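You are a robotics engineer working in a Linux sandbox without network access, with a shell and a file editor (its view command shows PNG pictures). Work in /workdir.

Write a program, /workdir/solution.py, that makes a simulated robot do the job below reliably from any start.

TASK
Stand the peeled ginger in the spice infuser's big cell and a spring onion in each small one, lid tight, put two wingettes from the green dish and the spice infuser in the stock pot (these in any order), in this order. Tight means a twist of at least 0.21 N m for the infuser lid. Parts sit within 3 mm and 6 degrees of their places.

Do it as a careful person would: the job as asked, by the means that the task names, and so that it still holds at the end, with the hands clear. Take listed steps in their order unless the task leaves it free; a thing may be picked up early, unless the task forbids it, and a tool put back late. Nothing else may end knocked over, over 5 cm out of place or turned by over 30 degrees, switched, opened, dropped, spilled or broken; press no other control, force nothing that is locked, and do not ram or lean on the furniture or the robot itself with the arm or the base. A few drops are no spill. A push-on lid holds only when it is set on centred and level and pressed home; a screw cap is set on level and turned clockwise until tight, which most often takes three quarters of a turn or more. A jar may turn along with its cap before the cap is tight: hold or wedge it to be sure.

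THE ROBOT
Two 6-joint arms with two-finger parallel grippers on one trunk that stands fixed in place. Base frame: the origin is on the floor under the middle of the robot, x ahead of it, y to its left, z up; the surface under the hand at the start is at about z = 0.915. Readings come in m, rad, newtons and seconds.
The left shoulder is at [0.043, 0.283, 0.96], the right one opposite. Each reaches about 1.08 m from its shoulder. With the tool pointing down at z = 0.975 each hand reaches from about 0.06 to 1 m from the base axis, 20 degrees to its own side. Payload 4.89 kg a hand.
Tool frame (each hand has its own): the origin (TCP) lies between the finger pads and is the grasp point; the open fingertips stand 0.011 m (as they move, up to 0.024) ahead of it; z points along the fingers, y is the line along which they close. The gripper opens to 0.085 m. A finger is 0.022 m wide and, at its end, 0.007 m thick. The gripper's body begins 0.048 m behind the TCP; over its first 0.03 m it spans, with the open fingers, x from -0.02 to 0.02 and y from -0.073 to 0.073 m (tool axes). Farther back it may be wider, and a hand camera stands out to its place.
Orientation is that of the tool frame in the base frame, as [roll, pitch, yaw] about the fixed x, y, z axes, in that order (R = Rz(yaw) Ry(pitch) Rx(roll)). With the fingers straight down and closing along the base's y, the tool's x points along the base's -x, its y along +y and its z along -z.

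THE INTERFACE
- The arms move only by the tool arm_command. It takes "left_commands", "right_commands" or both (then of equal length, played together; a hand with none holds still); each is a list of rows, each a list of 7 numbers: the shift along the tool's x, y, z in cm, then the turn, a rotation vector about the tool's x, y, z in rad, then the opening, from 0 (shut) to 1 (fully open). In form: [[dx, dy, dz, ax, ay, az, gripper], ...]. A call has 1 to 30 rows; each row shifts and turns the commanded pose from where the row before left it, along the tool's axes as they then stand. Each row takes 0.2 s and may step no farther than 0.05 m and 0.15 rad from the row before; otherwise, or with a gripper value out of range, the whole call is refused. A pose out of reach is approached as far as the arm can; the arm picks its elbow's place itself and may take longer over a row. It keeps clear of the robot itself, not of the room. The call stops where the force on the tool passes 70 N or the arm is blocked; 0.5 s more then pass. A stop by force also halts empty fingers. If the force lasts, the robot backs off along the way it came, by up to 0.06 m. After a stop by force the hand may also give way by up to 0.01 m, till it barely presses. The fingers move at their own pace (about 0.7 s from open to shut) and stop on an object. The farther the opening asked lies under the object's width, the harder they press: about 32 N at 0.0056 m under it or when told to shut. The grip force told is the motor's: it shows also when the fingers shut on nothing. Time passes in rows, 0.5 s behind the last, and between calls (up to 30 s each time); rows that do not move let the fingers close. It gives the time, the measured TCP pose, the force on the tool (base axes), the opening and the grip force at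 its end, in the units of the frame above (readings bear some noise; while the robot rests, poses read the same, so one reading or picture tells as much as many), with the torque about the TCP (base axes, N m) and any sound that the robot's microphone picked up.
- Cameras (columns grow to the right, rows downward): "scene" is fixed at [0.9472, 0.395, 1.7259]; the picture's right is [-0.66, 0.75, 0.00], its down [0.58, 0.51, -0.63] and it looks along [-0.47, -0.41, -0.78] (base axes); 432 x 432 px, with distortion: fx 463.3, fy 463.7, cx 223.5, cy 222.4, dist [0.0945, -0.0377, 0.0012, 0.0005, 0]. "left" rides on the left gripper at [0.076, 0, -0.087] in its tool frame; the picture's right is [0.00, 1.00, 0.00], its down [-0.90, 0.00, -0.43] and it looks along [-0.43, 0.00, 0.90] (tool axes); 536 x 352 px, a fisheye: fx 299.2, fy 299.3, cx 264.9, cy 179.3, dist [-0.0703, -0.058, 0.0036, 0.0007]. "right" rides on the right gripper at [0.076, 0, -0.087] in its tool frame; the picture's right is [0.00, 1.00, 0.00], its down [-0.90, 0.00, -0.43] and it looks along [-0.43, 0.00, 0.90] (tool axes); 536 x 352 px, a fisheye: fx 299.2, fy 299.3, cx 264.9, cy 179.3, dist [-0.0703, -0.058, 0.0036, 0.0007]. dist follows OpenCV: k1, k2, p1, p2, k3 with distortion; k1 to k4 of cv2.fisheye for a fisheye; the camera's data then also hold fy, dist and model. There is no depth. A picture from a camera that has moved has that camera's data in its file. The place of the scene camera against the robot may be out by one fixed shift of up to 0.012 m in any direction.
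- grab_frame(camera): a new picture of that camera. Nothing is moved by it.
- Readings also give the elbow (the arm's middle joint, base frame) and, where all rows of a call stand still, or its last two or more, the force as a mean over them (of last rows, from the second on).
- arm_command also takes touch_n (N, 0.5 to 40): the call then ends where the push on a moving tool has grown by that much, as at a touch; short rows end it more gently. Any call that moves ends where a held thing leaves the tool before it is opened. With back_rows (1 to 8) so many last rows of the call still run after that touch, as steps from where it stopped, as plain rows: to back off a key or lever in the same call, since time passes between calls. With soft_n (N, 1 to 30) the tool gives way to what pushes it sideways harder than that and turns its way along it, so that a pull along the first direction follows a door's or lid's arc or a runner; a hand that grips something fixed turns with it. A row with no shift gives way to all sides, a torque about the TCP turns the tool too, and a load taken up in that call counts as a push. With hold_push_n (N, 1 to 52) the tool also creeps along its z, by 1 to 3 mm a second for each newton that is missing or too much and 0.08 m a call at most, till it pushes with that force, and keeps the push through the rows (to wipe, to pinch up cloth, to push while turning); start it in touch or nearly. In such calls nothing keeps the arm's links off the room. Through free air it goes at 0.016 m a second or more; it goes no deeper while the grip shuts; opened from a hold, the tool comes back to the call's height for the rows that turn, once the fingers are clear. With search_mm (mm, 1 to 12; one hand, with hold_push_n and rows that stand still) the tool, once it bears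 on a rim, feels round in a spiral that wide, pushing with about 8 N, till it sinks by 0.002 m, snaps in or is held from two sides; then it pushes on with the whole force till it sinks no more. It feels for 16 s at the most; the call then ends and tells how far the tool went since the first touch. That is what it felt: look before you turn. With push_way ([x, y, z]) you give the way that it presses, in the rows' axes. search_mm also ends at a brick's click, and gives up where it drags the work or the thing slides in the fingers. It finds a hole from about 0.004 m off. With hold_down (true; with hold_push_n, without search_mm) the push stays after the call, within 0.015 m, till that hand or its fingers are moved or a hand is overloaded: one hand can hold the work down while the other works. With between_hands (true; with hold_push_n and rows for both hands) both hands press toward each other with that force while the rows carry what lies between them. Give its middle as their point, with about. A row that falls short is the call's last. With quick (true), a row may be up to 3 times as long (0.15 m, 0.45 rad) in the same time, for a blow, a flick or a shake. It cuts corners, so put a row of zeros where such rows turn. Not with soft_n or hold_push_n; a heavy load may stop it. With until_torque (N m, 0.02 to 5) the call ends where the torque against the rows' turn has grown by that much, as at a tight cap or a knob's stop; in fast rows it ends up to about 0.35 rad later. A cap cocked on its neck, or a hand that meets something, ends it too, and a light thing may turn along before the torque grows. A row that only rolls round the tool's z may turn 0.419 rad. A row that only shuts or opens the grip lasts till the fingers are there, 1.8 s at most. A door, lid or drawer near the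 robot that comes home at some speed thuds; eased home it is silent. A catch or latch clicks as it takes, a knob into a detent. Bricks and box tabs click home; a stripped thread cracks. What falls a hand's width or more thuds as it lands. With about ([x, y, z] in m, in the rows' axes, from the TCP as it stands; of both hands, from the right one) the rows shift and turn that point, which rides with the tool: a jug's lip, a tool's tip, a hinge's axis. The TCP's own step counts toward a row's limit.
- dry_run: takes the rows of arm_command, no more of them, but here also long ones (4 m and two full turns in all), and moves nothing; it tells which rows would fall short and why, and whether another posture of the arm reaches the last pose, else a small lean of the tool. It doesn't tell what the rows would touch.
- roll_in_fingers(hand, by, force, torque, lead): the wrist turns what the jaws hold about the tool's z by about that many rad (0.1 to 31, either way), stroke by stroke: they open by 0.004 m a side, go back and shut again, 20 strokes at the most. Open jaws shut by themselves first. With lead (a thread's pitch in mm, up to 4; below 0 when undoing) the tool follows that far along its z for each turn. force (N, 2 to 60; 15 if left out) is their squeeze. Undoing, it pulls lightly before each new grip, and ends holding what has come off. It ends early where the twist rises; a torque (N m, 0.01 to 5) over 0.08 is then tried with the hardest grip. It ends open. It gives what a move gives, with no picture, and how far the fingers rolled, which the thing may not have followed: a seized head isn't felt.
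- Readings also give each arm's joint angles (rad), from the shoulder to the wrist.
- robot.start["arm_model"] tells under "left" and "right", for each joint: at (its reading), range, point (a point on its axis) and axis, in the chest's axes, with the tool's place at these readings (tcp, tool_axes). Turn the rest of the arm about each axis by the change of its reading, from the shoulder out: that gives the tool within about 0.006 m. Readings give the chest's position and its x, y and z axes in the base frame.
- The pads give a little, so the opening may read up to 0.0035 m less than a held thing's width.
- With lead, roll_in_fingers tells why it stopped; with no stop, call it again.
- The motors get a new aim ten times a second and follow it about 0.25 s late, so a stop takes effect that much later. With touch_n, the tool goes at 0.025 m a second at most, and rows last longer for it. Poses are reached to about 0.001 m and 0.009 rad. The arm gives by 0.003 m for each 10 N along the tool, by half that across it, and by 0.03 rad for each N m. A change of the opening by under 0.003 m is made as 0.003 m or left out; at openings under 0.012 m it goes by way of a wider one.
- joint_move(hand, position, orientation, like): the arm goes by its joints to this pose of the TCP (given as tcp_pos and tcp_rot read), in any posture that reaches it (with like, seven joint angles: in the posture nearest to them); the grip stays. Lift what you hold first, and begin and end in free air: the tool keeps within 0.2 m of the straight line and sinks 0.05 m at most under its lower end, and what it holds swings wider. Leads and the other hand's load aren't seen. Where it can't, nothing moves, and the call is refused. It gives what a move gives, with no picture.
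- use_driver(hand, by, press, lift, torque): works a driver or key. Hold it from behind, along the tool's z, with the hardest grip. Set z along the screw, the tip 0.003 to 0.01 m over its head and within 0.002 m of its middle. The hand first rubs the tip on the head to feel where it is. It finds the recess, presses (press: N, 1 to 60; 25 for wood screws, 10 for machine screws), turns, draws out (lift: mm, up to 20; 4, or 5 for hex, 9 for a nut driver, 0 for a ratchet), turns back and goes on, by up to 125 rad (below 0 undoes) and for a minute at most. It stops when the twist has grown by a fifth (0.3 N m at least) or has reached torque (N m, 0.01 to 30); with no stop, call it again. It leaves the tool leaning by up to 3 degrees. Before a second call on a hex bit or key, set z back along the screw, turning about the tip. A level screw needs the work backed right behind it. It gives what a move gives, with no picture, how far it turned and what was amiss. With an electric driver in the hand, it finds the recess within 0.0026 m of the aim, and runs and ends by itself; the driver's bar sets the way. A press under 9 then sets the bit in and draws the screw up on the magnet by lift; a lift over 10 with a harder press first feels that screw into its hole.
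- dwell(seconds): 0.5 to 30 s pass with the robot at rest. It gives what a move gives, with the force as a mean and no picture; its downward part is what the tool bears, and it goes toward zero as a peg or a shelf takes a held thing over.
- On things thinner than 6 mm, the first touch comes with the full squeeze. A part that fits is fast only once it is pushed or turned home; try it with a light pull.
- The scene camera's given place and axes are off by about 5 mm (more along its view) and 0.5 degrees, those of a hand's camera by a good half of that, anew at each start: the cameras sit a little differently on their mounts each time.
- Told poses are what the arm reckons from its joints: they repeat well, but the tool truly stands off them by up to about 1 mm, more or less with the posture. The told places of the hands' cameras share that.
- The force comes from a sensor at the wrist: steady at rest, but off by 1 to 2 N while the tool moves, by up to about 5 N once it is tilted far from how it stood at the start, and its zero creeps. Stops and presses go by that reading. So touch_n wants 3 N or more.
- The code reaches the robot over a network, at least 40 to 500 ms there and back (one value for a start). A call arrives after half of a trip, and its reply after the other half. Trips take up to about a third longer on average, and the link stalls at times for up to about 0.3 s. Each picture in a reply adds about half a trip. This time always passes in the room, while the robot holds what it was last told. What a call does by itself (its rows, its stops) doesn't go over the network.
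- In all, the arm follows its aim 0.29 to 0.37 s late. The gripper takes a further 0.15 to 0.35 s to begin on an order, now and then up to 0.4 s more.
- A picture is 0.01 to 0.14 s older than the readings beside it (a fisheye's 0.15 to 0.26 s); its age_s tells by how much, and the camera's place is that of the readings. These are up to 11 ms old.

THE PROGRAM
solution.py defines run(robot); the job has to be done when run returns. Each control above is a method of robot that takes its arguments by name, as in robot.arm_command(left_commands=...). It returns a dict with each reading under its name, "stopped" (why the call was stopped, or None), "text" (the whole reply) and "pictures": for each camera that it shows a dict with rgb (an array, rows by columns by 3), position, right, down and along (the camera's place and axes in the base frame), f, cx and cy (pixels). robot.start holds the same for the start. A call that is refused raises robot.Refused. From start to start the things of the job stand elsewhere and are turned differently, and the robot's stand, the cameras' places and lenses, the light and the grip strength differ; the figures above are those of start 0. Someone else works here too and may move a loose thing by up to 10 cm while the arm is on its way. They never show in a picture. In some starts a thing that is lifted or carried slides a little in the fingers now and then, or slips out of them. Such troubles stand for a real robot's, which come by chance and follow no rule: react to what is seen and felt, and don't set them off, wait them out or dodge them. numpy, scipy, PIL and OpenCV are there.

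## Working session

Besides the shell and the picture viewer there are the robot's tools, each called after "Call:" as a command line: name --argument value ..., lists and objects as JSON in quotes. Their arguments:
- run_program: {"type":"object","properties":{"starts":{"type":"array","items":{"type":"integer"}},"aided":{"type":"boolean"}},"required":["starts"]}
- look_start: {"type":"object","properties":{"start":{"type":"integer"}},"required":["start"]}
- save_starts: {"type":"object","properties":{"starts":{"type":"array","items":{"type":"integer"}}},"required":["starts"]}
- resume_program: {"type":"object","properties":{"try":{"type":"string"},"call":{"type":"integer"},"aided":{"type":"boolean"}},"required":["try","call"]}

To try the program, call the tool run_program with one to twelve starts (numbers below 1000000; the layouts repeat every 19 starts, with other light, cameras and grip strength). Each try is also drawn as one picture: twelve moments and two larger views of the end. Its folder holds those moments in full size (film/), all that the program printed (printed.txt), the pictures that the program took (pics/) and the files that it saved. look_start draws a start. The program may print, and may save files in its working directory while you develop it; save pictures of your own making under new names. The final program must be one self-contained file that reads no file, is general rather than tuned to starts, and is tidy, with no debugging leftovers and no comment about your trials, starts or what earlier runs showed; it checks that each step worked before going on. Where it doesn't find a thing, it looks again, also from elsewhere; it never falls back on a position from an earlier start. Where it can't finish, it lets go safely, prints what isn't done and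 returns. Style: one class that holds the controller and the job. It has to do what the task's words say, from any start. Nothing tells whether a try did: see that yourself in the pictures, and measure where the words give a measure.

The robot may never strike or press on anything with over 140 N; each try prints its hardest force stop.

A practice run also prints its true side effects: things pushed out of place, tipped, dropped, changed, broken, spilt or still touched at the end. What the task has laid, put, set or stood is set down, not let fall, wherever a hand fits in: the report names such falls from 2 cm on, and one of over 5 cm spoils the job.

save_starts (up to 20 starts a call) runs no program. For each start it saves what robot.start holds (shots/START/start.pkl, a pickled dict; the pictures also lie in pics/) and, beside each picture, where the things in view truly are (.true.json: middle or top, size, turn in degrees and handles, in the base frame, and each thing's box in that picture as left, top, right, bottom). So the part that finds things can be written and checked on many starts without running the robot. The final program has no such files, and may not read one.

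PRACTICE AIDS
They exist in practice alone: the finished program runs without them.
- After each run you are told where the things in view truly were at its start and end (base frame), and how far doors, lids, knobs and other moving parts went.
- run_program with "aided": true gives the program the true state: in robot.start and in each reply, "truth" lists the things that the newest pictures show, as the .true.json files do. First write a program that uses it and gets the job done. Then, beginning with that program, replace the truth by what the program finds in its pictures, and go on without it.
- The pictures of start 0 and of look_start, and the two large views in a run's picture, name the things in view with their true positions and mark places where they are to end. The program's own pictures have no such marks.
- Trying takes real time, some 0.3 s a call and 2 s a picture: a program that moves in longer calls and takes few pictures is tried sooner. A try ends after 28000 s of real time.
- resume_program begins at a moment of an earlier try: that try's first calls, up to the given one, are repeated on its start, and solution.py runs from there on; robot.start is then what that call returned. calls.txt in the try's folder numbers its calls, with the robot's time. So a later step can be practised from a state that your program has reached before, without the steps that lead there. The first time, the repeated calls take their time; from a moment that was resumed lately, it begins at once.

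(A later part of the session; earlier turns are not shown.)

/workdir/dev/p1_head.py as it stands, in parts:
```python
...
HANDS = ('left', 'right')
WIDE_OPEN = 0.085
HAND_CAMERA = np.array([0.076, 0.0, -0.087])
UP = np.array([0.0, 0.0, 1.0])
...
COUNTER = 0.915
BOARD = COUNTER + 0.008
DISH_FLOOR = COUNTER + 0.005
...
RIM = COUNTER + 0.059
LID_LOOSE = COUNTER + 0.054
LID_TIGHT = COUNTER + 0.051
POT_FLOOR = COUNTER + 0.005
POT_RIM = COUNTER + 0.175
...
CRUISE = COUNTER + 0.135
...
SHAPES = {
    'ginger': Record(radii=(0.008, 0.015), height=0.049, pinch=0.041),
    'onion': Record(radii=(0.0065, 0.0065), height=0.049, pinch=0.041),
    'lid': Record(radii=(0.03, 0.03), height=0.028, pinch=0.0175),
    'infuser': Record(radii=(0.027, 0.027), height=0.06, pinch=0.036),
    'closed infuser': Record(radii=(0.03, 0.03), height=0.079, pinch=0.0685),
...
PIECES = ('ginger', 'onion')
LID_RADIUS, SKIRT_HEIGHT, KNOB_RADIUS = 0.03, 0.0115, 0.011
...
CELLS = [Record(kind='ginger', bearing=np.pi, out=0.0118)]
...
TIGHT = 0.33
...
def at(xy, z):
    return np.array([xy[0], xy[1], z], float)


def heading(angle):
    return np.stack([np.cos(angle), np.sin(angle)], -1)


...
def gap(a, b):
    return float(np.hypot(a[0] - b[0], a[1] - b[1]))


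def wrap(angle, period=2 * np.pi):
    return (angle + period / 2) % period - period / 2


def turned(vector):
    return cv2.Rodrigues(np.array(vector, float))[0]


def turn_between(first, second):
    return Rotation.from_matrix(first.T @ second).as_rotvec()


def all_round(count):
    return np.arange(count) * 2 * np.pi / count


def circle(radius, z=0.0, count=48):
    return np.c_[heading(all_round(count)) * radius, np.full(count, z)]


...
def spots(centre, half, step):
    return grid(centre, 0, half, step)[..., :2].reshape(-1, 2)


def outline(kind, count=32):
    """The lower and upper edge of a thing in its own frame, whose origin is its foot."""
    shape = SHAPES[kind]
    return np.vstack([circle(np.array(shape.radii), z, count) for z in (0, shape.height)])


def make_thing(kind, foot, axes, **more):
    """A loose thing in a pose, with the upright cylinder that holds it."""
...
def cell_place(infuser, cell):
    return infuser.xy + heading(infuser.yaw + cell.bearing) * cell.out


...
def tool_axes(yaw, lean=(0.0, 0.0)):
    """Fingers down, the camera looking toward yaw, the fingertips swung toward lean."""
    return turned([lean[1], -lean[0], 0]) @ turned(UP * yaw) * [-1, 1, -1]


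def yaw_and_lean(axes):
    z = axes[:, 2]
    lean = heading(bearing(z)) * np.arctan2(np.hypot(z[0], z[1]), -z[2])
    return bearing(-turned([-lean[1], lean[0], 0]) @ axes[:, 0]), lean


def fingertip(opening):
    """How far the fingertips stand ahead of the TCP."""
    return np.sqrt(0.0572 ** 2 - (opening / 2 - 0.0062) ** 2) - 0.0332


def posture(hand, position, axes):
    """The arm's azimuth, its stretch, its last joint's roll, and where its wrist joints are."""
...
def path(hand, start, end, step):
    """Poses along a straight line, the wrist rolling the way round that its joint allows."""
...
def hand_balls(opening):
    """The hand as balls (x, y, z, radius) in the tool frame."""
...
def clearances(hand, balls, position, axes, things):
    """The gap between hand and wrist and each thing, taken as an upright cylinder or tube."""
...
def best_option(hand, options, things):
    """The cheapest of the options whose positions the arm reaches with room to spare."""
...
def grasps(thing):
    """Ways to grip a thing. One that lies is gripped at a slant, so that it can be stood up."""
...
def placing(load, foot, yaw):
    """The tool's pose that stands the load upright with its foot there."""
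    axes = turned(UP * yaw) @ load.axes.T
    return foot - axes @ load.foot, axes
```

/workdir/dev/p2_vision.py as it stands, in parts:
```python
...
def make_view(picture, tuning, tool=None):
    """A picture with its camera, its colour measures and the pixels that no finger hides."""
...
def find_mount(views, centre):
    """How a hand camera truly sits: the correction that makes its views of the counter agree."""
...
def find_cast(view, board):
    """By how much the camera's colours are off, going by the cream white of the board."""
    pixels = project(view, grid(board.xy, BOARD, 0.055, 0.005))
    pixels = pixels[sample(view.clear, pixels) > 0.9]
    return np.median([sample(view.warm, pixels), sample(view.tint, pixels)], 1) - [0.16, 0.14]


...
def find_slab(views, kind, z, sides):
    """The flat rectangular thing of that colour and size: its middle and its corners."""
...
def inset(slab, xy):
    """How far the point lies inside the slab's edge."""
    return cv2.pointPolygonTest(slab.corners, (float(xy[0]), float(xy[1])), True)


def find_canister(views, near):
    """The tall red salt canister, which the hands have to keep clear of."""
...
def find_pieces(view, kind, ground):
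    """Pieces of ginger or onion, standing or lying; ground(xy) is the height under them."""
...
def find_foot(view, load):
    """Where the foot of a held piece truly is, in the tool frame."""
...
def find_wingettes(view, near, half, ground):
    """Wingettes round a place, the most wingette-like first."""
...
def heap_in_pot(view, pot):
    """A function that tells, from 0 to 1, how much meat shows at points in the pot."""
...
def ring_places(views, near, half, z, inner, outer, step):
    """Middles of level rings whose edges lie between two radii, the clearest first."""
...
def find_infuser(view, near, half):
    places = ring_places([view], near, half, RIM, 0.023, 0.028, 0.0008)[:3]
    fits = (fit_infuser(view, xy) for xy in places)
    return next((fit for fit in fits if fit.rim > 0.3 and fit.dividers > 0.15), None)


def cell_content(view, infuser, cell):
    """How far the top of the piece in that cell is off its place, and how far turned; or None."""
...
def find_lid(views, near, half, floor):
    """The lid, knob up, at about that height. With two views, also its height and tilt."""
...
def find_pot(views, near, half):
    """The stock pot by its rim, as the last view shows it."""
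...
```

```bash
cd /workdir && cat > dev/p3_job.py <<'EOF'
# ---------------------------------------------------------------- the controller and the job

class Cook:
    """Drives both arms through the job. A step that fails raises RuntimeError and is redone."""

    def __init__(self, robot):
        self.robot = robot
        self.reading = robot.start
        self.aim = {hand: self.tool(hand) for hand in HANDS}
        self.load = dict.fromkeys(HANDS)
        self.tuning = {camera: Record(mount=np.zeros(6), cast=np.zeros(2))
                       for camera in (*HANDS, 'scene')}
        self.things = []
        self.board = self.dish = self.bench = None

    # ------------------------------------------------------------ moving

    def tool(self, hand):
        return Record(position=np.array(self.reading[f'{hand}_tcp_pos'], float),
                      axes=Rotation.from_euler('xyz', self.reading[f'{hand}_tcp_rot']).as_matrix(),
                      opening=self.reading[f'{hand}_grip_width'])

    def play(self, hand, poses, **options):
        """Step through the poses. Returns False if a touch or twist that was asked for ended it."""
        aim = self.aim[hand]
        grip = float(np.clip(aim.opening / WIDE_OPEN, 0, 1))
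        for first in range(0, len(poses), 30):
            part = [(aim.position, aim.axes)] + poses[first:first + 30]
            rows = [[*((end - start) @ axes * 100).tolist(), *turn_between(axes, new).tolist(), grip]
                    for (start, axes), (end, new) in zip(part, part[1:])]
            self.reading = self.robot.arm_command(**{f'{hand}_commands': rows}, **options)
            aim.position, aim.axes = part[-1]
            if self.reading['stopped']:
                break
        tool, stopped = self.tool(hand), self.reading['stopped']
        # Rows are relative, so the aim is tracked here and drawn gently toward the readings.
        if stopped or 'hold_push_n' in options:
            aim.position = at(aim.position, tool.position[2])
        shift, turn = tool.position - aim.position, turn_between(aim.axes, tool.axes)
        astray = np.linalg.norm(shift) > 0.004 or np.linalg.norm(turn) > 0.03
        share = 1.0 if astray or 'measured' in (stopped or '') else 0.2
        aim.position, aim.axes = aim.position + share * shift, aim.axes @ turned(share * turn)
        if stopped and 'asked' not in stopped:
            raise RuntimeError(stopped)
        return not stopped

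    def move(self, hand, *legs, **options):
        """Follow straight legs, each as (position, axes, length of a row), pausing at corners."""
        last, poses = (self.aim[hand].position, self.aim[hand].axes), []
        for position, axes, step in legs:
            if np.allclose(position, last[0], atol=1e-4) and np.allclose(axes, last[1], atol=1e-3):
                continue
            poses += poses[-1:] + path(hand, last, (position, axes), step)
            last = poses[-1]
        return self.play(hand, poses or [last], **options)

    def go(self, hand, position, axes):
        """Cross to a pose, rising as far as it takes to clear what stands on the way."""
        aim, balls = self.aim[hand], self.balls(hand)
        ends = [(aim.position, aim.axes), (position, axes)]
        wanted = np.min([clearances(hand, balls, *end, self.things) for end in ends], 0)
        wanted = np.minimum(wanted - 0.003, 0.014)
        for height in np.arange(min(max(aim.position[2], position[2]), CRUISE), 1.26, 0.015):
            start, end = [(at(place, max(place[2], height)), turn) for place, turn in ends]
            if all((clearances(hand, balls, *pose, self.things) > wanted).all()
                   for pose in path(hand, start, end, 0.01)):
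                break
        step = 0.025 if self.load[hand] else 0.04
        self.move(hand, (*start, 0.015), (*end, step), (position, axes, 0.02))
        self.check_load(hand)

    def lower(self, hand, position, axes, touch=4, careful=0.012):
        """Go straight down to a pose, slowly at the end. Returns how far above it a touch came."""
        top = self.aim[hand].position[2]
        self.move(hand, (at(position, top), axes, 0.005),
                  (at(position, min(position[2] + careful, top)), axes, 0.005),
                  (position, axes, 0.002), touch_n=touch)
        return self.tool(hand).position[2] - position[2]

    def rise(self, hand, by):
        self.move(hand, (self.aim[hand].position + UP * by, self.aim[hand].axes, 0.012))

    def park(self, hand):
        self.go(hand, np.array([0.36, 0.4 if hand == 'left' else -0.4, 1.16]), tool_axes(0.0))

    def azimuth(self, hand, xy):
        return posture(hand, at(xy, CRUISE), tool_axes(0.0)).azimuth

    def choose(self, hand, options, ignore=None):
        """The best of the options, with a liking for those that need little turning."""
        for option in options:
            option.cost += 0.1 * np.linalg.norm(option.axes - self.aim[hand].axes)
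        return best_option(hand, options, [thing for thing in self.things if thing is not ignore])

    # ------------------------------------------------------------ looking

    def ground(self, xy):
        if inset(self.board, xy) > 0:
            return BOARD
        return DISH_FLOOR if inset(self.dish, xy) > 0 else COUNTER

    def known(self, kind):
        return next((thing for thing in self.things if thing.kind == kind), None)

    def note(self, thing):
        """Remember where a thing is, in place of what was known of it."""
        reach = 0.022 if thing.kind in (*PIECES, 'wingette') else np.inf
        self.things = [thing] + [other for other in self.things
                                 if other.kind != thing.kind or gap(other.xy, thing.xy) > reach]
        return thing

    def forget(self, thing):
        self.note(thing)
        del self.things[0]

    def look(self, camera):
        picture = self.robot.grab_frame(camera=camera)['pictures'][camera]
        return make_view(picture, self.tuning[camera], self.tool(camera) if camera in HANDS else None)

    def look_at(self, hand, target, distance, turn=0.0):
        """View a point from above, from as near to that distance and direction as the arm can."""
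        options = []
        wanted = yaw_and_lean(self.aim[hand].axes)[0] + turn
        back = at(heading(self.azimuth(hand, target)), 0)
        for yaw, lean, short in product(all_round(12), (0.26, 0.5, 0.0), (0.0, 0.05, 0.1, 0.2)):
            axes = tool_axes(yaw, -lean * heading(yaw))
            position = target - axes @ (HAND_CAMERA + np.array([-0.26, 0, 0.97]) * distance)
            options.append(Record(positions=[position - short * back], axes=axes,
                                  balls=hand_balls(WIDE_OPEN),
                                  cost=30 * short + 3 * abs(lean - 0.26) + 0.3 * abs(wrap(yaw - wanted))))
        option = self.choose(hand, options)
        if option is None:
            raise RuntimeError('a place to look from is out of reach')
        self.aim[hand].opening = WIDE_OPEN
        self.go(hand, option.positions[0], option.axes)
        return self.look(hand)

    def spot(self, view, kind, near, half):
        """Note the things of that kind round a place in the view, and return the nearest."""
        if kind in PIECES:
            infuser = self.known('infuser')
            found = [piece for piece in find_pieces(view, kind, self.ground)
                     if infuser is None or gap(piece.xy, infuser.xy) > 0.03]
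        elif kind == 'wingette':
            found = find_wingettes(view, near, half, self.ground)
        elif kind == 'infuser':
            found = [find_infuser(view, near, half)]
        elif kind == 'lid':
            found = [find_lid([view], near, half, self.ground(near))]
        else:
            lid = find_lid([view], near, half, LID_TIGHT)
            found = [lid and make_thing(kind, at(lid.xy, COUNTER), np.eye(3))]
        found = [self.note(thing) for thing in found if thing]
        return min((thing for thing in found if gap(thing.xy, near) < 1.5 * half),
                   key=lambda thing: gap(thing.xy, near), default=None)

    def seek(self, hand, kind, *likely):
        """Look for a thing at the likely places, then all over the work area from two sides."""
        places = [*likely, self.board.xy, self.bench, self.dish.xy,
                  (self.bench + self.known('pot').xy) / 2, self.bench + [0, 0.2],
                  (self.board.xy + self.known('pot').xy) / 2]
        for (distance, turn), place in product([(0.26, 0.0), (0.3, 1.6)], places):
            view = self.look_at(hand, at(place, BOARD), distance, turn)
            thing = self.spot(view, kind, place, 0.13)
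            if thing:
                return thing
        raise RuntimeError(f'the {kind} is not to be seen')

    def survey(self):
        """Find the board, the dish, the pot and what stands round them."""
        views = [make_view(picture, self.tuning[camera], self.tool(camera) if camera in HANDS else None)
                 for camera, picture in self.robot.start['pictures'].items() if camera == 'scene']
        self.park('right')
        dish = find_slab(views, 'dish', DISH_FLOOR + 0.004, (0.125, 0.135))
        middles = [dish.xy - [0.14, 0.1]] if dish else []
        for middle in middles + list(spots((0.6, 0.1), 0.12, 0.12)):
            view = self.look_at('left', at(middle, COUNTER), 0.4)
            self.board = find_slab([view], 'board', BOARD, (0.13, 0.18))
            self.dish = find_slab([view], 'dish', DISH_FLOOR + 0.004, (0.125, 0.135)) or dish
            pot = find_pot(views, middle + [0.1, -0.35], 0.25)
            if self.board and self.dish and pot:
                break
            views = [self.look('scene')]
        else:
            raise RuntimeError('the board, the dish or the pot is not to be seen')
        self.things = [thing for thing in (pot, find_canister(views + [view], self.dish.xy)) if thing]
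        self.tuning['left'].cast += find_cast(view, self.board)
        self.bench = np.array([min(pot.xy[0] - 0.31, self.board.xy[0] - 0.18), 0.0])
        self.rings = ring_places(views + [view], middle, 0.3, RIM, 0.022, 0.029, 0.0015)[:4]

    def calibrate(self, hand):
        """Find how the hand's camera sits on its mount, from views of the bare counter."""
        views, azimuth = [], self.azimuth(hand, self.bench)
        self.aim[hand].opening = WIDE_OPEN
        for x, y, z, yaw, lean in [(0.0, 0.08, 0.16, 0.7, 0.0), (-0.02, -0.08, 0.15, 0.7, -0.3),
                                   (0.04, 0.0, 0.12, -0.9, 0.2), (-0.02, 0.0, 0.125, -2.4, 0.0),
                                   (0.0, 0.05, 0.13, -1.6, 0.0), (0.03, -0.04, 0.14, 0.0, 0.0)]:
            self.go(hand, at(self.bench + [x, y], COUNTER + z),
                    tool_axes(azimuth + yaw, lean * heading(azimuth + yaw)))
            views.append(self.look(hand))
            mount = find_mount(views, self.bench) if len(views) >= 4 else None
            if mount is not None:
                self.tuning[hand].mount += mount
                return

    # ------------------------------------------------------------ gripping

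    def balls(self, hand):
        load = self.load[hand]
        if load is None:
            return hand_balls(max(self.aim[hand].opening, self.tool(hand).opening))
        points = load.foot + outline(load.kind, 12) @ load.axes.T
        return np.vstack([hand_balls(load.width + 0.012), np.c_[points, np.full(24, 0.001)]])

    def set_fingers(self, hand, opening):
        self.aim[hand].opening = opening
        self.move(hand)

    def holds(self, hand, width):
        return self.reading[f'{hand}_grasp_force'] > 3 and abs(self.tool(hand).opening - width) < 0.006

    def check_load(self, hand):
        load = self.load[hand]
        if load and not self.holds(hand, load.width):
            raise RuntimeError(f'the {load.kind} slipped out of the fingers')

    def grip(self, hand, width, gently=False):
        for opening in (width - 0.0035, width - 0.007) if gently else (0.0, 0.0):
            self.set_fingers(hand, opening)
            if self.holds(hand, width):
                return
        raise RuntimeError('the fingers did not get a hold')

    def let_go(self, hand, by=0.012):
        opening = min(self.tool(hand).opening + by, WIDE_OPEN)
        self.load[hand] = None
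        for _ in range(3):
            self.set_fingers(hand, opening)
            if self.tool(hand).opening > opening - 0.004:
                return

    def plan_grasp(self, hand, thing, cost=None):
        options = grasps(thing)
        for option in options if cost else ():
            option.cost += cost(option)
        return self.choose(hand, options, ignore=thing)

    def pick(self, hand, thing, cost=None):
        """Look at the thing from close by until it is where it was expected, then grip it."""
        settled = False
        for _ in range(6):
            grasp = self.plan_grasp(hand, thing, cost)
            if grasp is None:
                raise RuntimeError(f'the {hand} hand cannot get at the {thing.kind}')
            position, lookout = grasp.positions
            if settled and np.allclose(grasp.axes, self.aim[hand].axes, atol=0.2):
                break
            self.aim[hand].opening = grasp.opening
            self.go(hand, lookout, grasp.axes)
            self.forget(thing)
            seen = self.spot(self.look(hand), thing.kind, thing.xy, 0.025)
            settled = seen is not None and gap(seen.xy, thing.xy) < 0.008
            thing = seen or self.seek(hand, thing.kind, thing.xy)
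        else:
            raise RuntimeError(f'the {thing.kind} does not stay in one place')
        short = self.lower(hand, position, grasp.axes)
        if short > 0.005:
            raise RuntimeError(f'the fingers met something on their way to the {thing.kind}')
        if self.reading['stopped']:
            self.rise(hand, 0.002)
        self.grip(hand, grasp.width, gently=thing.kind in (*PIECES, 'wingette'))
        self.forget(thing)
        tool = self.tool(hand)
        foot = (grasp.thing.foot - at(position, tool.position[2])) @ grasp.axes
        self.load[hand] = Record(kind=thing.kind, width=grasp.width, foot=foot,
                                 axes=grasp.axes.T @ grasp.thing.axes)
        return self.load[hand]

    def free_places(self, kind):
        """Places where a thing may be set down, the handiest first."""
        if kind == 'wingette':
            places = [xy for xy in spots(self.board.xy, 0.06, 0.02) if inset(self.board, xy) > 0.042]
        else:
            places = [self.bench + [x, y] for x in (0, -0.03, 0.03) for y in np.arange(-4, 8) * 0.03]
            places = [xy for xy in places if inset(self.board, xy) < -0.05]
        return sorted(places, key=lambda xy: gap(xy, self.bench))

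    def set_down(self, hand, cost=lambda yaw: 0.0):
        """Stand the load on a free place and let go of it."""
        load, options = self.load[hand], []
        for xy, yaw in product(self.free_places(load.kind), wrap(all_round(16))):
            foot = at(xy, self.ground(xy))
            position, axes = placing(load, foot, yaw)
            crowd = sum(max(0.05 + thing.radius - gap(xy, thing.xy), 0) for thing in self.things)
            options.append(Record(positions=[position, position + UP * 0.05], axes=axes, foot=foot,
                                  balls=self.balls(hand),
                                  cost=10 * gap(xy, self.bench) + 100 * crowd + cost(yaw)))
        option = self.choose(hand, options)
        if option is None:
            raise RuntimeError(f'there is no room for the {load.kind}')
        self.go(hand, option.positions[0] + UP * 0.022, option.axes)
        self.lower(hand, option.positions[0] - UP * 0.006, option.axes, touch=3, careful=0.018)
        self.check_load(hand)
        self.let_go(hand, 0.016)
        self.rise(hand, 0.04)
        return self.note(make_thing(load.kind, option.foot, option.axes @ load.axes))

    def seat(self, hand, position, axes, depth):
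        """Lower the load into a fit of that depth; where it lands on an edge, feel round."""
        for shift in np.vstack([np.zeros(3), circle(0.0014, count=6)[[0, 3, 1, 4, 2, 5]],
                                circle(0.0028, count=10)]):
            self.move(hand, (at(position + shift, self.aim[hand].position[2]), axes, 0.005),
                      (position + shift + UP * max(depth - 0.01, 0), axes, 0.0015),
                      (position + shift, axes, 0.004), touch_n=3)
            self.check_load(hand)
            if self.tool(hand).position[2] < position[2] + 0.45 * depth:
                return
            self.rise(hand, 0.004)
        raise RuntimeError(f'the {self.load[hand].kind} does not go into its place')

    # ------------------------------------------------------------ filling the infuser

    def bring_infuser(self):
        """Stand the infuser on the free counter, where both hands can get at it."""
        view = self.look_at('left', at(self.board.xy, BOARD), 0.26)
        for kind in (*PIECES, 'lid'):
            self.spot(view, kind, self.board.xy, 0.13)
        infuser = self.seek('left', 'infuser', *self.rings)
        azimuth = self.azimuth('left', self.bench)

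        def unturnable(grasp):
            roll = wrap(yaw_and_lean(grasp.axes)[0] - grasp.thing.yaw - azimuth)
            return max(abs(roll) - 2.6, 0)

        self.pick('left', infuser, unturnable)
        self.set_down('left', cost=abs)

    def view_infuser(self):
        """A close view of the open infuser, and its pose in that view."""
        for _ in range(3):
            infuser = self.known('infuser')
            yaw = self.azimuth('left', infuser.xy) + 0.6
            self.aim['left'].opening = WIDE_OPEN
            self.go('left', at(infuser.xy + 0.05 * heading(yaw), RIM + 0.05), tool_axes(yaw))
            view = self.look('left')
            seen = self.spot(view, 'infuser', infuser.xy, 0.02)
            if seen:
                return view, seen
            self.seek('left', 'infuser', infuser.xy)
        raise RuntimeError('the infuser does not stay in one place')

    def fill(self, cell):
        """Fetch a piece and stand it in the cell."""
        piece = self.known(cell.kind) or self.seek('left', cell.kind)
        yaw = self.known('infuser').yaw
        azimuth = self.azimuth('left', self.known('infuser').xy)

        def unturnable(grasp):
            roll = wrap(yaw_and_lean(grasp.axes)[0] - grasp.thing.yaw + yaw - azimuth)
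            return 5.0 * (cell.kind == 'ginger' and abs(roll) > 2.7)

        load = self.pick('left', piece, unturnable)
        if load.axes[2, 2] > -0.999:
            load = self.pick('left', self.set_down('left'), unturnable)
        if cell.kind == 'onion':
            load.axes = tool_axes(cell.bearing).T

        def over_cell(height):
            infuser = self.known('infuser')
            return placing(load, at(cell_place(infuser, cell), height), infuser.yaw)

        position, axes = over_cell(RIM + 0.007)
        self.go('left', position - 0.022 * axes[:, 0], axes)
        view = self.look('left')
        load.foot = find_foot(view, load)
        if load.foot is None or not self.spot(view, 'infuser', self.known('infuser').xy, 0.02):
            load.foot = UP * (fingertip(load.width) + SHAPES[load.kind].pinch)
            raise RuntimeError(f'the {cell.kind} or the infuser is not where it should be')
        position, axes = over_cell(RIM)
        deepest = at(position, RIM + 0.002 + fingertip(load.width))
        self.seat('left', deepest, axes, position[2] - deepest[2])
        self.let_go('left')
        self.rise('left', 0.02)

    def fill_infuser(self):
        for _ in range(len(CELLS) + 3):
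            view, infuser = self.view_infuser()
            empty = [cell for cell in CELLS if not cell_content(view, infuser, cell)]
            if not empty:
                return
            self.fill(empty[0])
        raise RuntimeError('a cell is still empty')

    # ------------------------------------------------------------ closing it

    def twist(self, by, step, **options):
        """Turn the left hand about its own axis, clockwise as seen from above."""
        aim = self.aim['left']
        angles = np.linspace(0, by, int(abs(by) / step) + 2)[1:]
        return self.play('left', [(aim.position, aim.axes @ turned(UP * a)) for a in angles], **options)

    def put_lid_on(self):
        """Set the lid on the infuser and run it down the thread by its knob."""
        lid = self.known('lid') or self.seek('left', 'lid')
        load = self.pick('left', lid)
        if -LID_RADIUS - 0.005 < inset(self.board, self.aim['left'].position) < 0.008:
            load = self.pick('left', self.set_down('left'))
        infuser = self.known('infuser')
        axes = tool_axes(self.azimuth('left', infuser.xy) + 2.6)
        self.go('left', at(infuser.xy, RIM + 0.009) - axes @ (load.foot + [0.05, 0, 0]), axes)
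        view = self.look('left')
        foot = view.tool.position + view.tool.axes @ load.foot
        lid = find_lid([view], foot, 0.006, foot[2])
        infuser = self.spot(view, 'infuser', infuser.xy, 0.02)
        if lid is None or infuser is None:
            raise RuntimeError('the lid or the infuser is not where it should be')
        load.foot = (lid.foot - view.tool.position) @ view.tool.axes
        self.seat('left', at(infuser.xy, LID_LOOSE - 0.001) - axes @ load.foot, axes, 0.007)
        self.load['left'] = None
        self.forget(infuser)
        self.note(make_thing('closed infuser', infuser.foot, np.eye(3)))
        self.twist(5.2, 0.25, hold_push_n=10, until_torque=0.25)
        self.let_go('left')
        self.rise('left', 0.004)
        self.twist(-5.2, 0.3)
        self.rise('left', -0.003)
        self.grip('left', 2 * KNOB_RADIUS)
        self.twist(5.2, 0.25, hold_push_n=15, until_torque=0.25)
        self.let_go('left')
        self.rise('left', 0.04)

    def view_closed(self, hand, yaw):
        """Where the closed infuser stands, seen from close above."""
        for _ in range(3):
            closed = self.known('closed infuser')
            self.aim[hand].opening = WIDE_OPEN
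            self.go(hand, at(closed.xy + 0.01 * heading(yaw), closed.top + 0.055), tool_axes(yaw))
            seen = self.spot(self.look(hand), closed.kind, closed.xy, 0.02)
            if seen:
                return seen
            self.seek(hand, closed.kind, closed.xy)
        raise RuntimeError('the infuser does not stay in one place')

    def tighten(self):
        """Hold the infuser from the side and twist the lid by its skirt until it is tight."""
        closed = self.view_closed('left', -np.pi / 2)
        self.go('left', at(closed.xy + [0, 0.16], CRUISE + 0.05), self.aim['left'].axes)
        azimuth = 0.0
        for _ in range(20):
            axes = tool_axes(azimuth - np.pi / 2, 1.31 * heading(azimuth + np.pi / 2))
            position = at(closed.xy, COUNTER + 0.033) - 0.005 * axes[:, 2]
            azimuth = posture('right', position, axes).azimuth
        self.aim['right'].opening = WIDE_OPEN
        self.go('right', position + [-0.03, -0.15, 0.16], tool_axes(azimuth - np.pi / 2))
        self.go('right', position + UP * 0.085, axes)
        if self.lower('right', position, axes, touch=7) > 0.003:
            raise RuntimeError('the right hand met something beside the infuser')
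        self.grip('right', 2 * SHAPES['infuser'].radii[0])
        closed = self.view_closed('left', azimuth - np.pi / 2 + 0.4)
        axes = self.aim['left'].axes
        for _ in range(14):
            if self.lower('left', at(closed.xy, LID_TIGHT + 0.0195), axes, touch=6) > 0.003:
                raise RuntimeError('the left hand met something beside the lid')
            idle = self.reading['left_moment'][2]
            self.grip('left', 2 * LID_RADIUS)
            self.twist(0.7, 0.04, until_torque=TIGHT)
            self.twist(0.1, 0.03)
            borne = self.reading['left_moment'][2] - idle
            self.let_go('left', 0.02)
            if borne > TIGHT:
                break
        else:
            raise RuntimeError('the lid does not come tight')
        print(f'The lid bears a twist of {borne:.2f} N m.')
        self.rise('left', 0.07)
        self.let_go('right', 0.03)
        self.park('left')
        self.rise('right', 0.1)
        self.go('right', position + [-0.03, -0.15, 0.16], tool_axes(azimuth - np.pi / 2))

    # ------------------------------------------------------------ the pot

    def view_pot(self):
        """The pot as it stands now, and a view into it."""
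        for turn in (0.0, 0.0, 1.0, 1.0):
            pot = self.known('pot')
            view = self.look_at('right', at(pot.xy, POT_FLOOR), 0.41, turn)
            seen = find_pot([view], pot.xy, 0.12)
            if seen and gap(self.note(seen).xy, pot.xy) < 0.04:
                return view, seen
        raise RuntimeError('the pot is not to be seen')

    def lower_into_pot(self, option):
        """Carry the load over the rim and down until it rests. Returns its height over the floor."""
        bottom, top = option.positions
        self.go('right', top, option.axes)
        height = self.lower('right', bottom - UP * 0.005, option.axes, careful=0.055) - 0.005
        self.check_load('right')
        return height

    def leave_pot(self, option):
        self.let_go('right')
        self.move('right', (option.positions[1], option.axes, 0.012))

    def stow_infuser(self):
        """Stand the infuser on the pot's floor, where the least meat lies."""
        view, pot = self.view_pot()
        heap, options = heap_in_pot(view, pot), []
        sole = np.vstack([circle(radius, count=12)[:, :2] for radius in (0.012, 0.02, 0.027)])
        places = sorted(spots(pot.xy, 0.03, 0.003), key=lambda xy: heap(xy + sole).mean())
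        for grasp in grasps(make_thing('closed infuser', at(places[0], POT_FLOOR), np.eye(3))):
            grasp.positions[1] = grasp.positions[0] + UP * (POT_RIM + 0.018 - POT_FLOOR)
            options.append(grasp)
        option = self.choose('right', options)
        if option is None:
            raise RuntimeError('the pot is out of reach')
        closed = self.known('closed infuser') or self.seek('right', 'closed infuser', self.bench)
        self.pick('right', closed, lambda grasp: 1000 * abs(grasp.axes[2, 0] - option.axes[2, 0]))
        if self.lower_into_pot(option) > 0.004:
            aim = self.aim['right']
            stir = np.vstack([circle(0.003, count=12), circle(0.005, count=12), np.zeros((4, 3))])
            self.play('right', [(aim.position + shift, aim.axes) for shift in stir], hold_push_n=5)
        if self.tool('right').position[2] > option.positions[0][2] + 0.008:
            raise RuntimeError('the infuser does not come down to the floor of the pot')
        self.leave_pot(option)
        self.note(option.thing)

    def stow_wingette(self):
        """Pass a wingette from the dish to the right hand by way of the board, and lay it in the pot."""
        pot = self.known('pot')
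        loose = [thing for thing in self.things if thing.kind == 'wingette']
        wingette = min(loose, key=lambda thing: gap(thing.xy, self.bench), default=None)
        if wingette is None or inset(self.board, wingette.xy) < 0:
            self.park('right')
            self.pick('left', wingette or self.seek('left', 'wingette', self.dish.xy))
            azimuth = self.azimuth('right', self.board.xy)
            wingette = self.set_down('left', cost=lambda yaw: abs(wrap(yaw - azimuth, np.pi)))
            self.park('left')
        view, pot = self.view_pot()
        heap, options = heap_in_pot(view, pot), []
        view = self.look_at('right', at(self.board.xy, BOARD), 0.26)
        self.tuning['right'].cast += find_cast(view, self.board)
        load = self.pick('right', wingette)
        balls = self.balls('right')
        sole = load.foot + np.vstack([outline('wingette', 12)[:12] * k for k in (0.5, 1)]) @ load.axes.T
        places = pot.xy + np.vstack([circle(radius, count=24)[:, :2] for radius in (0.058, 0.07)])
        for yaw, lean in product(all_round(18), spots((0, 0), 0.36, 0.12)):
            axes = tool_axes(yaw, lean)
            under = (sole - load.foot) @ axes.T
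            meat = heap(places[:, None] + under[:, :2]).mean(1)
            for xy, share in zip(places, meat):
                bottom = at(xy, POT_FLOOR - under[:, 2].min()) - axes @ load.foot
                options.append(Record(positions=[bottom, bottom + UP * (POT_RIM + 0.018 - POT_FLOOR)],
                                      axes=axes, balls=balls, cost=5 * share - 100 * under[:, 2].min()))
        option = self.choose('right', options)
        if option is None:
            raise RuntimeError('there is no room for the wingette in the pot')
        if self.lower_into_pot(option) > 0.06:
            raise RuntimeError('the wingette does not come down into the pot')
        self.leave_pot(option)

    # ------------------------------------------------------------ the whole job

    def free_hands(self):
        """After a failed step, set down what is still held and draw the hands back."""
        for hand in HANDS:
            load = self.load[hand]
            if load and self.holds(hand, load.width):
                self.rise(hand, 0.03)
                self.set_down(hand)
            else:
                self.let_go(hand)
                self.rise(hand, max(CRUISE - self.aim[hand].position[2], 0))

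    def attempt(self, step):
        for _ in range(5):
            try:
                step()
                return True
            except (RuntimeError, self.robot.Refused) as trouble:
                print(f'Trying again: {trouble}.')
            try:
                self.free_hands()
            except (RuntimeError, self.robot.Refused) as trouble:
                print(f'While freeing the hands: {trouble}.')
        return False

    def run(self):
        steps = [('finding the things', self.survey),
                 ('checking the left camera', lambda: self.calibrate('left')),
                 ('bringing the infuser', self.bring_infuser),
                 ('filling the infuser', self.fill_infuser),
                 ('putting the lid on', self.put_lid_on),
                 ('tightening the lid', self.tighten),
                 ('checking the right camera', lambda: self.calibrate('right')),
                 ('putting the infuser in the pot', self.stow_infuser),
                 ('putting the first wingette in the pot', self.stow_wingette),
                 ('putting the second wingette in the pot', self.stow_wingette),
                 ('drawing the hands back', lambda: self.park('right'))]
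        for done, (_, step) in enumerate(steps):
            if not self.attempt(step):
                print('Not done:', ', '.join(name for name, _ in steps[done:]))
                return


def run(robot):
    Cook(robot).run()
EOF
cat > dev/p4_dev.py <<'EOF'


import pickle, time, traceback, inspect
np.set_printoptions(precision=4, suppress=True, linewidth=200, legacy='1.25')
class Rec:
    def __init__(s, robot):
        s.r = robot; s.start = robot.start; s.Refused = robot.Refused; s.truth = robot.start.get('truth'); s.n = 0
    def __getattr__(s, name):
        def call(**kw):
            r = getattr(s.r, name)(**kw); s.n += 1
            if r.get('truth'): s.truth = r['truth']
            if name == 'grab_frame': s.pic = r['pictures'][kw['camera']]
            extra = [l for l in r['text'].split('\n') if l and not l.startswith(('left', 'right', 'chest', 'time', 'stopped in'))] if name != 'grab_frame' else []
            if extra: print('     TEXT', s.n, extra)
            return r
        return call
class Dev(Cook):
    shots = []; states = {}
    def say(s, *a): print(f'[{s.robot.n} {s.reading["time"]:.0f}s]', *a)
    def true(s, thing):
        name = {'ginger': 'peeled ginger piece', 'onion': 'spring onion piece', 'lid': 'infuser lid', 'infuser': 'spice infuser', 'closed infuser': 'spice infuser', 'wingette': 'wingette', 'pot': 'stock pot'}[thing.kind]
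        T = [t for t in s.robot.truth or [] if t['name'] == name and 'centre' in t]
        if not T: return ''
        t = min(T, key=lambda t: gap(t['centre'], thing.xy))
        return f"err {np.round((thing.xy - t['centre'][:2]) * 1000, 1)} true z {t['centre'][2]} yaw {t.get('yaw')} tilt {t.get('tilt')}"
    def look(s, camera):
        v = super().look(camera)
        s.shots.append(dict(pic=s.robot.pic, tool=v.tool and vars(v.tool), mount=s.tuning[camera].mount.copy(), cast=s.tuning[camera].cast.copy(), truth=s.robot.truth, cam=camera, n=s.robot.n,
            load=s.load.get(camera) and dict(vars(s.load[camera])), tag='/'.join(f.function for f in inspect.stack()[1:7] if f.function not in ('look_at', 'attempt', 'run', '<lambda>', 'inner'))))
        return v
    def spot(s, view, kind, near, half):
        t = super().spot(view, kind, near, half)
        s.say('  spot', kind, t and (t.xy, 'yaw', round(np.degrees(t.yaw)), 'tilt', round(t.tilt, 2), {k: round(float(getattr(t, k)), 4) for k in ('rim', 'dividers', 'score', 'misfit') if hasattr(t, k)}, s.true(t)))
        if kind == 'infuser' and t and not s.load['left']: print('        cells', [(lambda r: r and (round(r.off * 1000, 1), round(np.degrees(r.turn)), round(float(r.score), 2)))(cell_content(view, t, c)) for c in CELLS])
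        return t
    def play(s, hand, poses, **o):
        try: return super().play(hand, poses, **o)
        finally:
            r = s.reading
            if o or r['stopped'] or len(poses) == 1:
                s.say('    ', hand, [f.function for f in inspect.stack()[1:3]], len(poses), o, 'off', np.round((s.tool(hand).position - poses[-1][0]) * 1000, 1), 'z', r[hand + '_tcp_pos'][2], 'F', r[hand + '_force'], 'Mz', r[hand + '_moment'][2], 'w', r[hand + '_grip_width'], r[hand + '_grasp_force'], (r['stopped'] or '')[10:75])
            elif np.linalg.norm(s.tool(hand).position - poses[-1][0]) > 0.003: s.say('   SHORT', hand, s.tool(hand).position, poses[-1][0])
    def choose(s, hand, options, ignore=None):
        t = time.process_time(); o = super().choose(hand, options, ignore); f = inspect.stack()[1].function
        if f != 'look_at' or o is None: s.say('  choose', f, hand, o and (o.positions[0], yaw_and_lean(o.axes), 'cost', round(o.cost, 2), 'gap', round(clearances(hand, o.balls, o.positions[0], o.axes, [x for x in s.things if x is not ignore]).min(), 4)), f'{time.process_time() - t:.1f}s')
        return o
    def calibrate(s, hand):
        super().calibrate(hand); s.say('mount', hand, s.tuning[hand].mount * 1000, 'cast', s.tuning[hand].cast, [(t.kind, t.xy) for t in s.things], s.board.xy, s.dish.xy, s.bench)
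    def seat(s, hand, position, axes, depth):
        s.say('  seat foot', s.load[hand].foot * 1000); super().seat(hand, position, axes, depth)
    def attempt(s, step):
        s.say('STEP', step.__name__)
        s.states[s.robot.n] = pickle.dumps({k: v for k, v in vars(s).items() if k not in ('robot', 'reading')})
        return super().attempt(step)
def run(robot):
    d = Dev(Rec(robot))
    try: d.run()
    except Exception: print(traceback.format_exc())
    pickle.dump(d.shots, open('shots.pkl', 'wb')); pickle.dump(d.states, open('states.pkl', 'wb'))
EOF
cat > dev/mk.sh <<'EOF'
#!/bin/bash
cd /workdir
if [ "$1" = final ]; then cat dev/p1_head.py dev/p2_vision.py dev/p3_job.py > solution.py; else cat dev/p1_head.py dev/p2_vision.py dev/p3_job.py dev/p4_dev.py $2 > solution.py; fi
python3 -c "import ast;ast.parse(open('solution.py').read())" && python3 -m pyflakes solution.py 2>/dev/null; wc -l solution.py
EOF
chmod +x dev/mk.sh; dev/mk.sh dev; df -h /workdir | tail -1
```

```text
1337 solution.py
/dev/vda        252G  1.6G   80G   2% /
```

Call:
run_program --starts '[2]' --aided true

```text
start 2: the program ran to its end; ended at 395 s after 153 calls; force stops 0; side effects: none; picture: runs/013_start2/film.png
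truly, at the start (base frame, m): spice infuser middle [0.668, 0.026, 0.945], turned 166.0 degrees; peeled ginger piece middle [0.593, 0.089, 0.947], turned -1.0 degrees; spring onion piece middle [0.515, 0.093, 0.947], turned -91.0 degrees; spring onion piece middle [0.514, 0.043, 0.947], turned -91.0 degrees; spring onion piece middle [0.578, 0.038, 0.947], turned -91.0 degrees; infuser lid middle [0.539, 0.146, 0.937], turned 91.0 degrees; wingette middle [0.678, 0.168, 0.931], turned -94.0 degrees; stock pot top [0.68, -0.267, 0.92], turned -90.0 degrees; wingette middle [0.742, 0.168, 0.931], turned -86.0 degrees; stock pot middle [0.68, -0.267, 1.003], turned -90.0 degrees; trivet middle [0.62, 0.34, 0.924], turned -90.0 degrees; chicken wing middle [0.633, -0.304, 0.94]; small white board middle [0.553, 0.11, 0.919], turned -91.0 degrees; chicken wing middle [0.739, -0.261, 0.936]; green dish middle [0.71, 0.168, 0.921], turned -90.0 degrees; salt canister lid middle [0.789, 0.027, 1.06], turned -28.0 degrees
truly, at the end (base frame, m): infuser lid middle [0.677, -0.265, 0.985], turned -78.0 degrees; wingette middle [0.678, 0.168, 0.931], turned -94.0 degrees; wingette middle [0.742, 0.168, 0.931], turned -86.0 degrees; salt canister lid middle [0.789, 0.027, 1.06], turned -28.0 degrees; green dish middle [0.71, 0.168, 0.921], turned -90.0 degrees; red salt canister middle [0.789, 0.027, 0.989], turned -28.0 degrees; blue ceramic salt pig middle [0.895, 0.041, 0.996], turned -90.0 degrees; oyster sauce bottle middle [0.94, 0.26, 1.01], turned -90.0 degrees; ginger root middle [0.82, 0.32, 0.929], turned -70.0 degrees; black mixing paddle middle [0.965, 0.028, 1.073], turned -98.0 degrees; trivet middle [0.62, 0.34, 0.924], turned -90.0 degrees; small white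 board middle [0.553, 0.11, 0.919], turned -91.0 degrees; whisk middle [1.014, 0.061, 1.049], turned -169.0 degrees; chicken broth bottle middle [0.94, 0.39, 1.025], turned -90.0 degrees; garlic bulb middle [0.82, 0.43, 0.941], turned -90.0 degrees; black utensil crock middle [1.013, 0.023, 0.992], turned -90.0 degrees
truly, parts that move: left rear knob turns from 180 (shut) to 0 (open) degrees: 180 at the start, 180 to 180 on the way, 180 at the end
    left ['move', 'rise'] 1 {} off [-0.3 -0.3  1. ] z 1.0827 F [0.4, 0.5, 0.6] Mz 0.0 w 0.0852 0.1 
[137 373s]      right ['move', 'set_fingers'] 1 {} off [ 0.8 -0.3 -0.5] z 1.1594 F [0.7, -0.2, 0.3] Mz 0.01 w 0.0584 0.0 
[138 374s]      right ['move', 'rise'] 1 {} off [ 0.6 -0.2 -0.4] z 1.1594 F [0.8, -0.1, 0.3] Mz 0.01 w 0.0584 0.1 
[139 376s]      right ['move', 'go'] 1 {} off [ 0.  -0.5  0.3] z 1.1603 F [1.0, -0.5, 0.5] Mz 0.0 w 0.0584 0.1 
[139 376s]   choose plan_grasp left None 0.2s
Trying again: the left hand cannot get at the wingette.
[140 377s]      left ['move', 'set_fingers'] 1 {} off [-0.2 -0.3  0.8] z 1.0827 F [0.4, 0.2, 0.4] Mz 0.0 w 0.0852 0.1 
[141 378s]      left ['move', 'rise'] 1 {} off [-0.2 -0.2  0.6] z 1.0827 F [0.2, 0.5, 0.7] Mz 0.01 w 0.0852 0.0 
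[142 380s]      right ['move', 'set_fingers'] 1 {} off [ 0.  -0.4  0.2] z 1.1603 F [0.9, -0.5, 0.8] Mz 0.01 w 0.0704 0.1 
[143 381s]      right ['move', 'rise'] 1 {} off [ 0.  -0.3  0.2] z 1.1603 F [0.9, -0.4, 0.5] Mz 0.02 w 0.0704 0.0 
[144 383s]      right ['move', 'go'] 1 {} off [ 0.  -0.5  0.3] z 1.1603 F [0.8, -0.4, 0.5] Mz 0.01 w 0.0704 0.0 
[144 383s]   choose plan_grasp left None 0.3s
Trying again: the left hand cannot get at the wingette.
[145 384s]      left ['move', 'set_fingers'] 1 {} off [-0.1 -0.2  0.5] z 1.0827 F [0.4, 0.5, 0.5] Mz 0.0 w 0.0852 0.1 
[146 385s]      left ['move', 'rise'] 1 {} off [-0.1 -0.1  0.4] z 1.0827 F [0.2, 0.7, 0.5] Mz 0.01 w 0.0852 0.1 
[147 387s]      right ['move', 'set_fingers'] 1 {} off [ 0.  -0.4  0.2] z 1.1603 F [0.7, -0.6, 0.5] Mz 0.02 w 0.0824 0.0 
[148 388s]      right ['move', 'rise'] 1 {} off [ 0.  -0.3  0.2] z 1.1603 F [0.9, -0.6, 0.5] Mz 0.01 w 0.0824 0.1 
[149 389s]      right ['move', 'go'] 1 {} off [ 0.4  0.3 -0.4] z 1.1596 F [0.8, -0.1, 0.2] Mz 0.03 w 0.0824 0.0 
[149 389s]   choose plan_grasp left None 0.2s
Trying again: the left hand cannot get at the wingette.
[150 391s]      left ['move', 'set_fingers'] 1 {} off [-0.1 -0.1  0.3] z 1.0827 F [0.5, 0.5, 0.3] Mz 0.01 w 0.0852 0.2 
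[151 392s]      left ['move', 'rise'] 1 {} off [-0.1 -0.1  0.3] z 1.0827 F [0.4, 0.7, 0.6] Mz 0.01 w 0.0852 0.1 
[152 394s]      right ['move', 'set_fingers'] 1 {} off [ 0.5  0.3 -0.3] z 1.1596 F [0.8, 0.0, 0.5] Mz 0.04 w 0.0852 0.0 
[153 395s]      right ['move', 'rise'] 1 {} off [ 0.4  0.3 -0.3] z 1.1596 F [0.9, -0.1, 0.2] Mz 0.03 w 0.0852 0.1 
Not done: putting the first wingette in the pot, putting the second wingette in the pot, drawing the hands back
```

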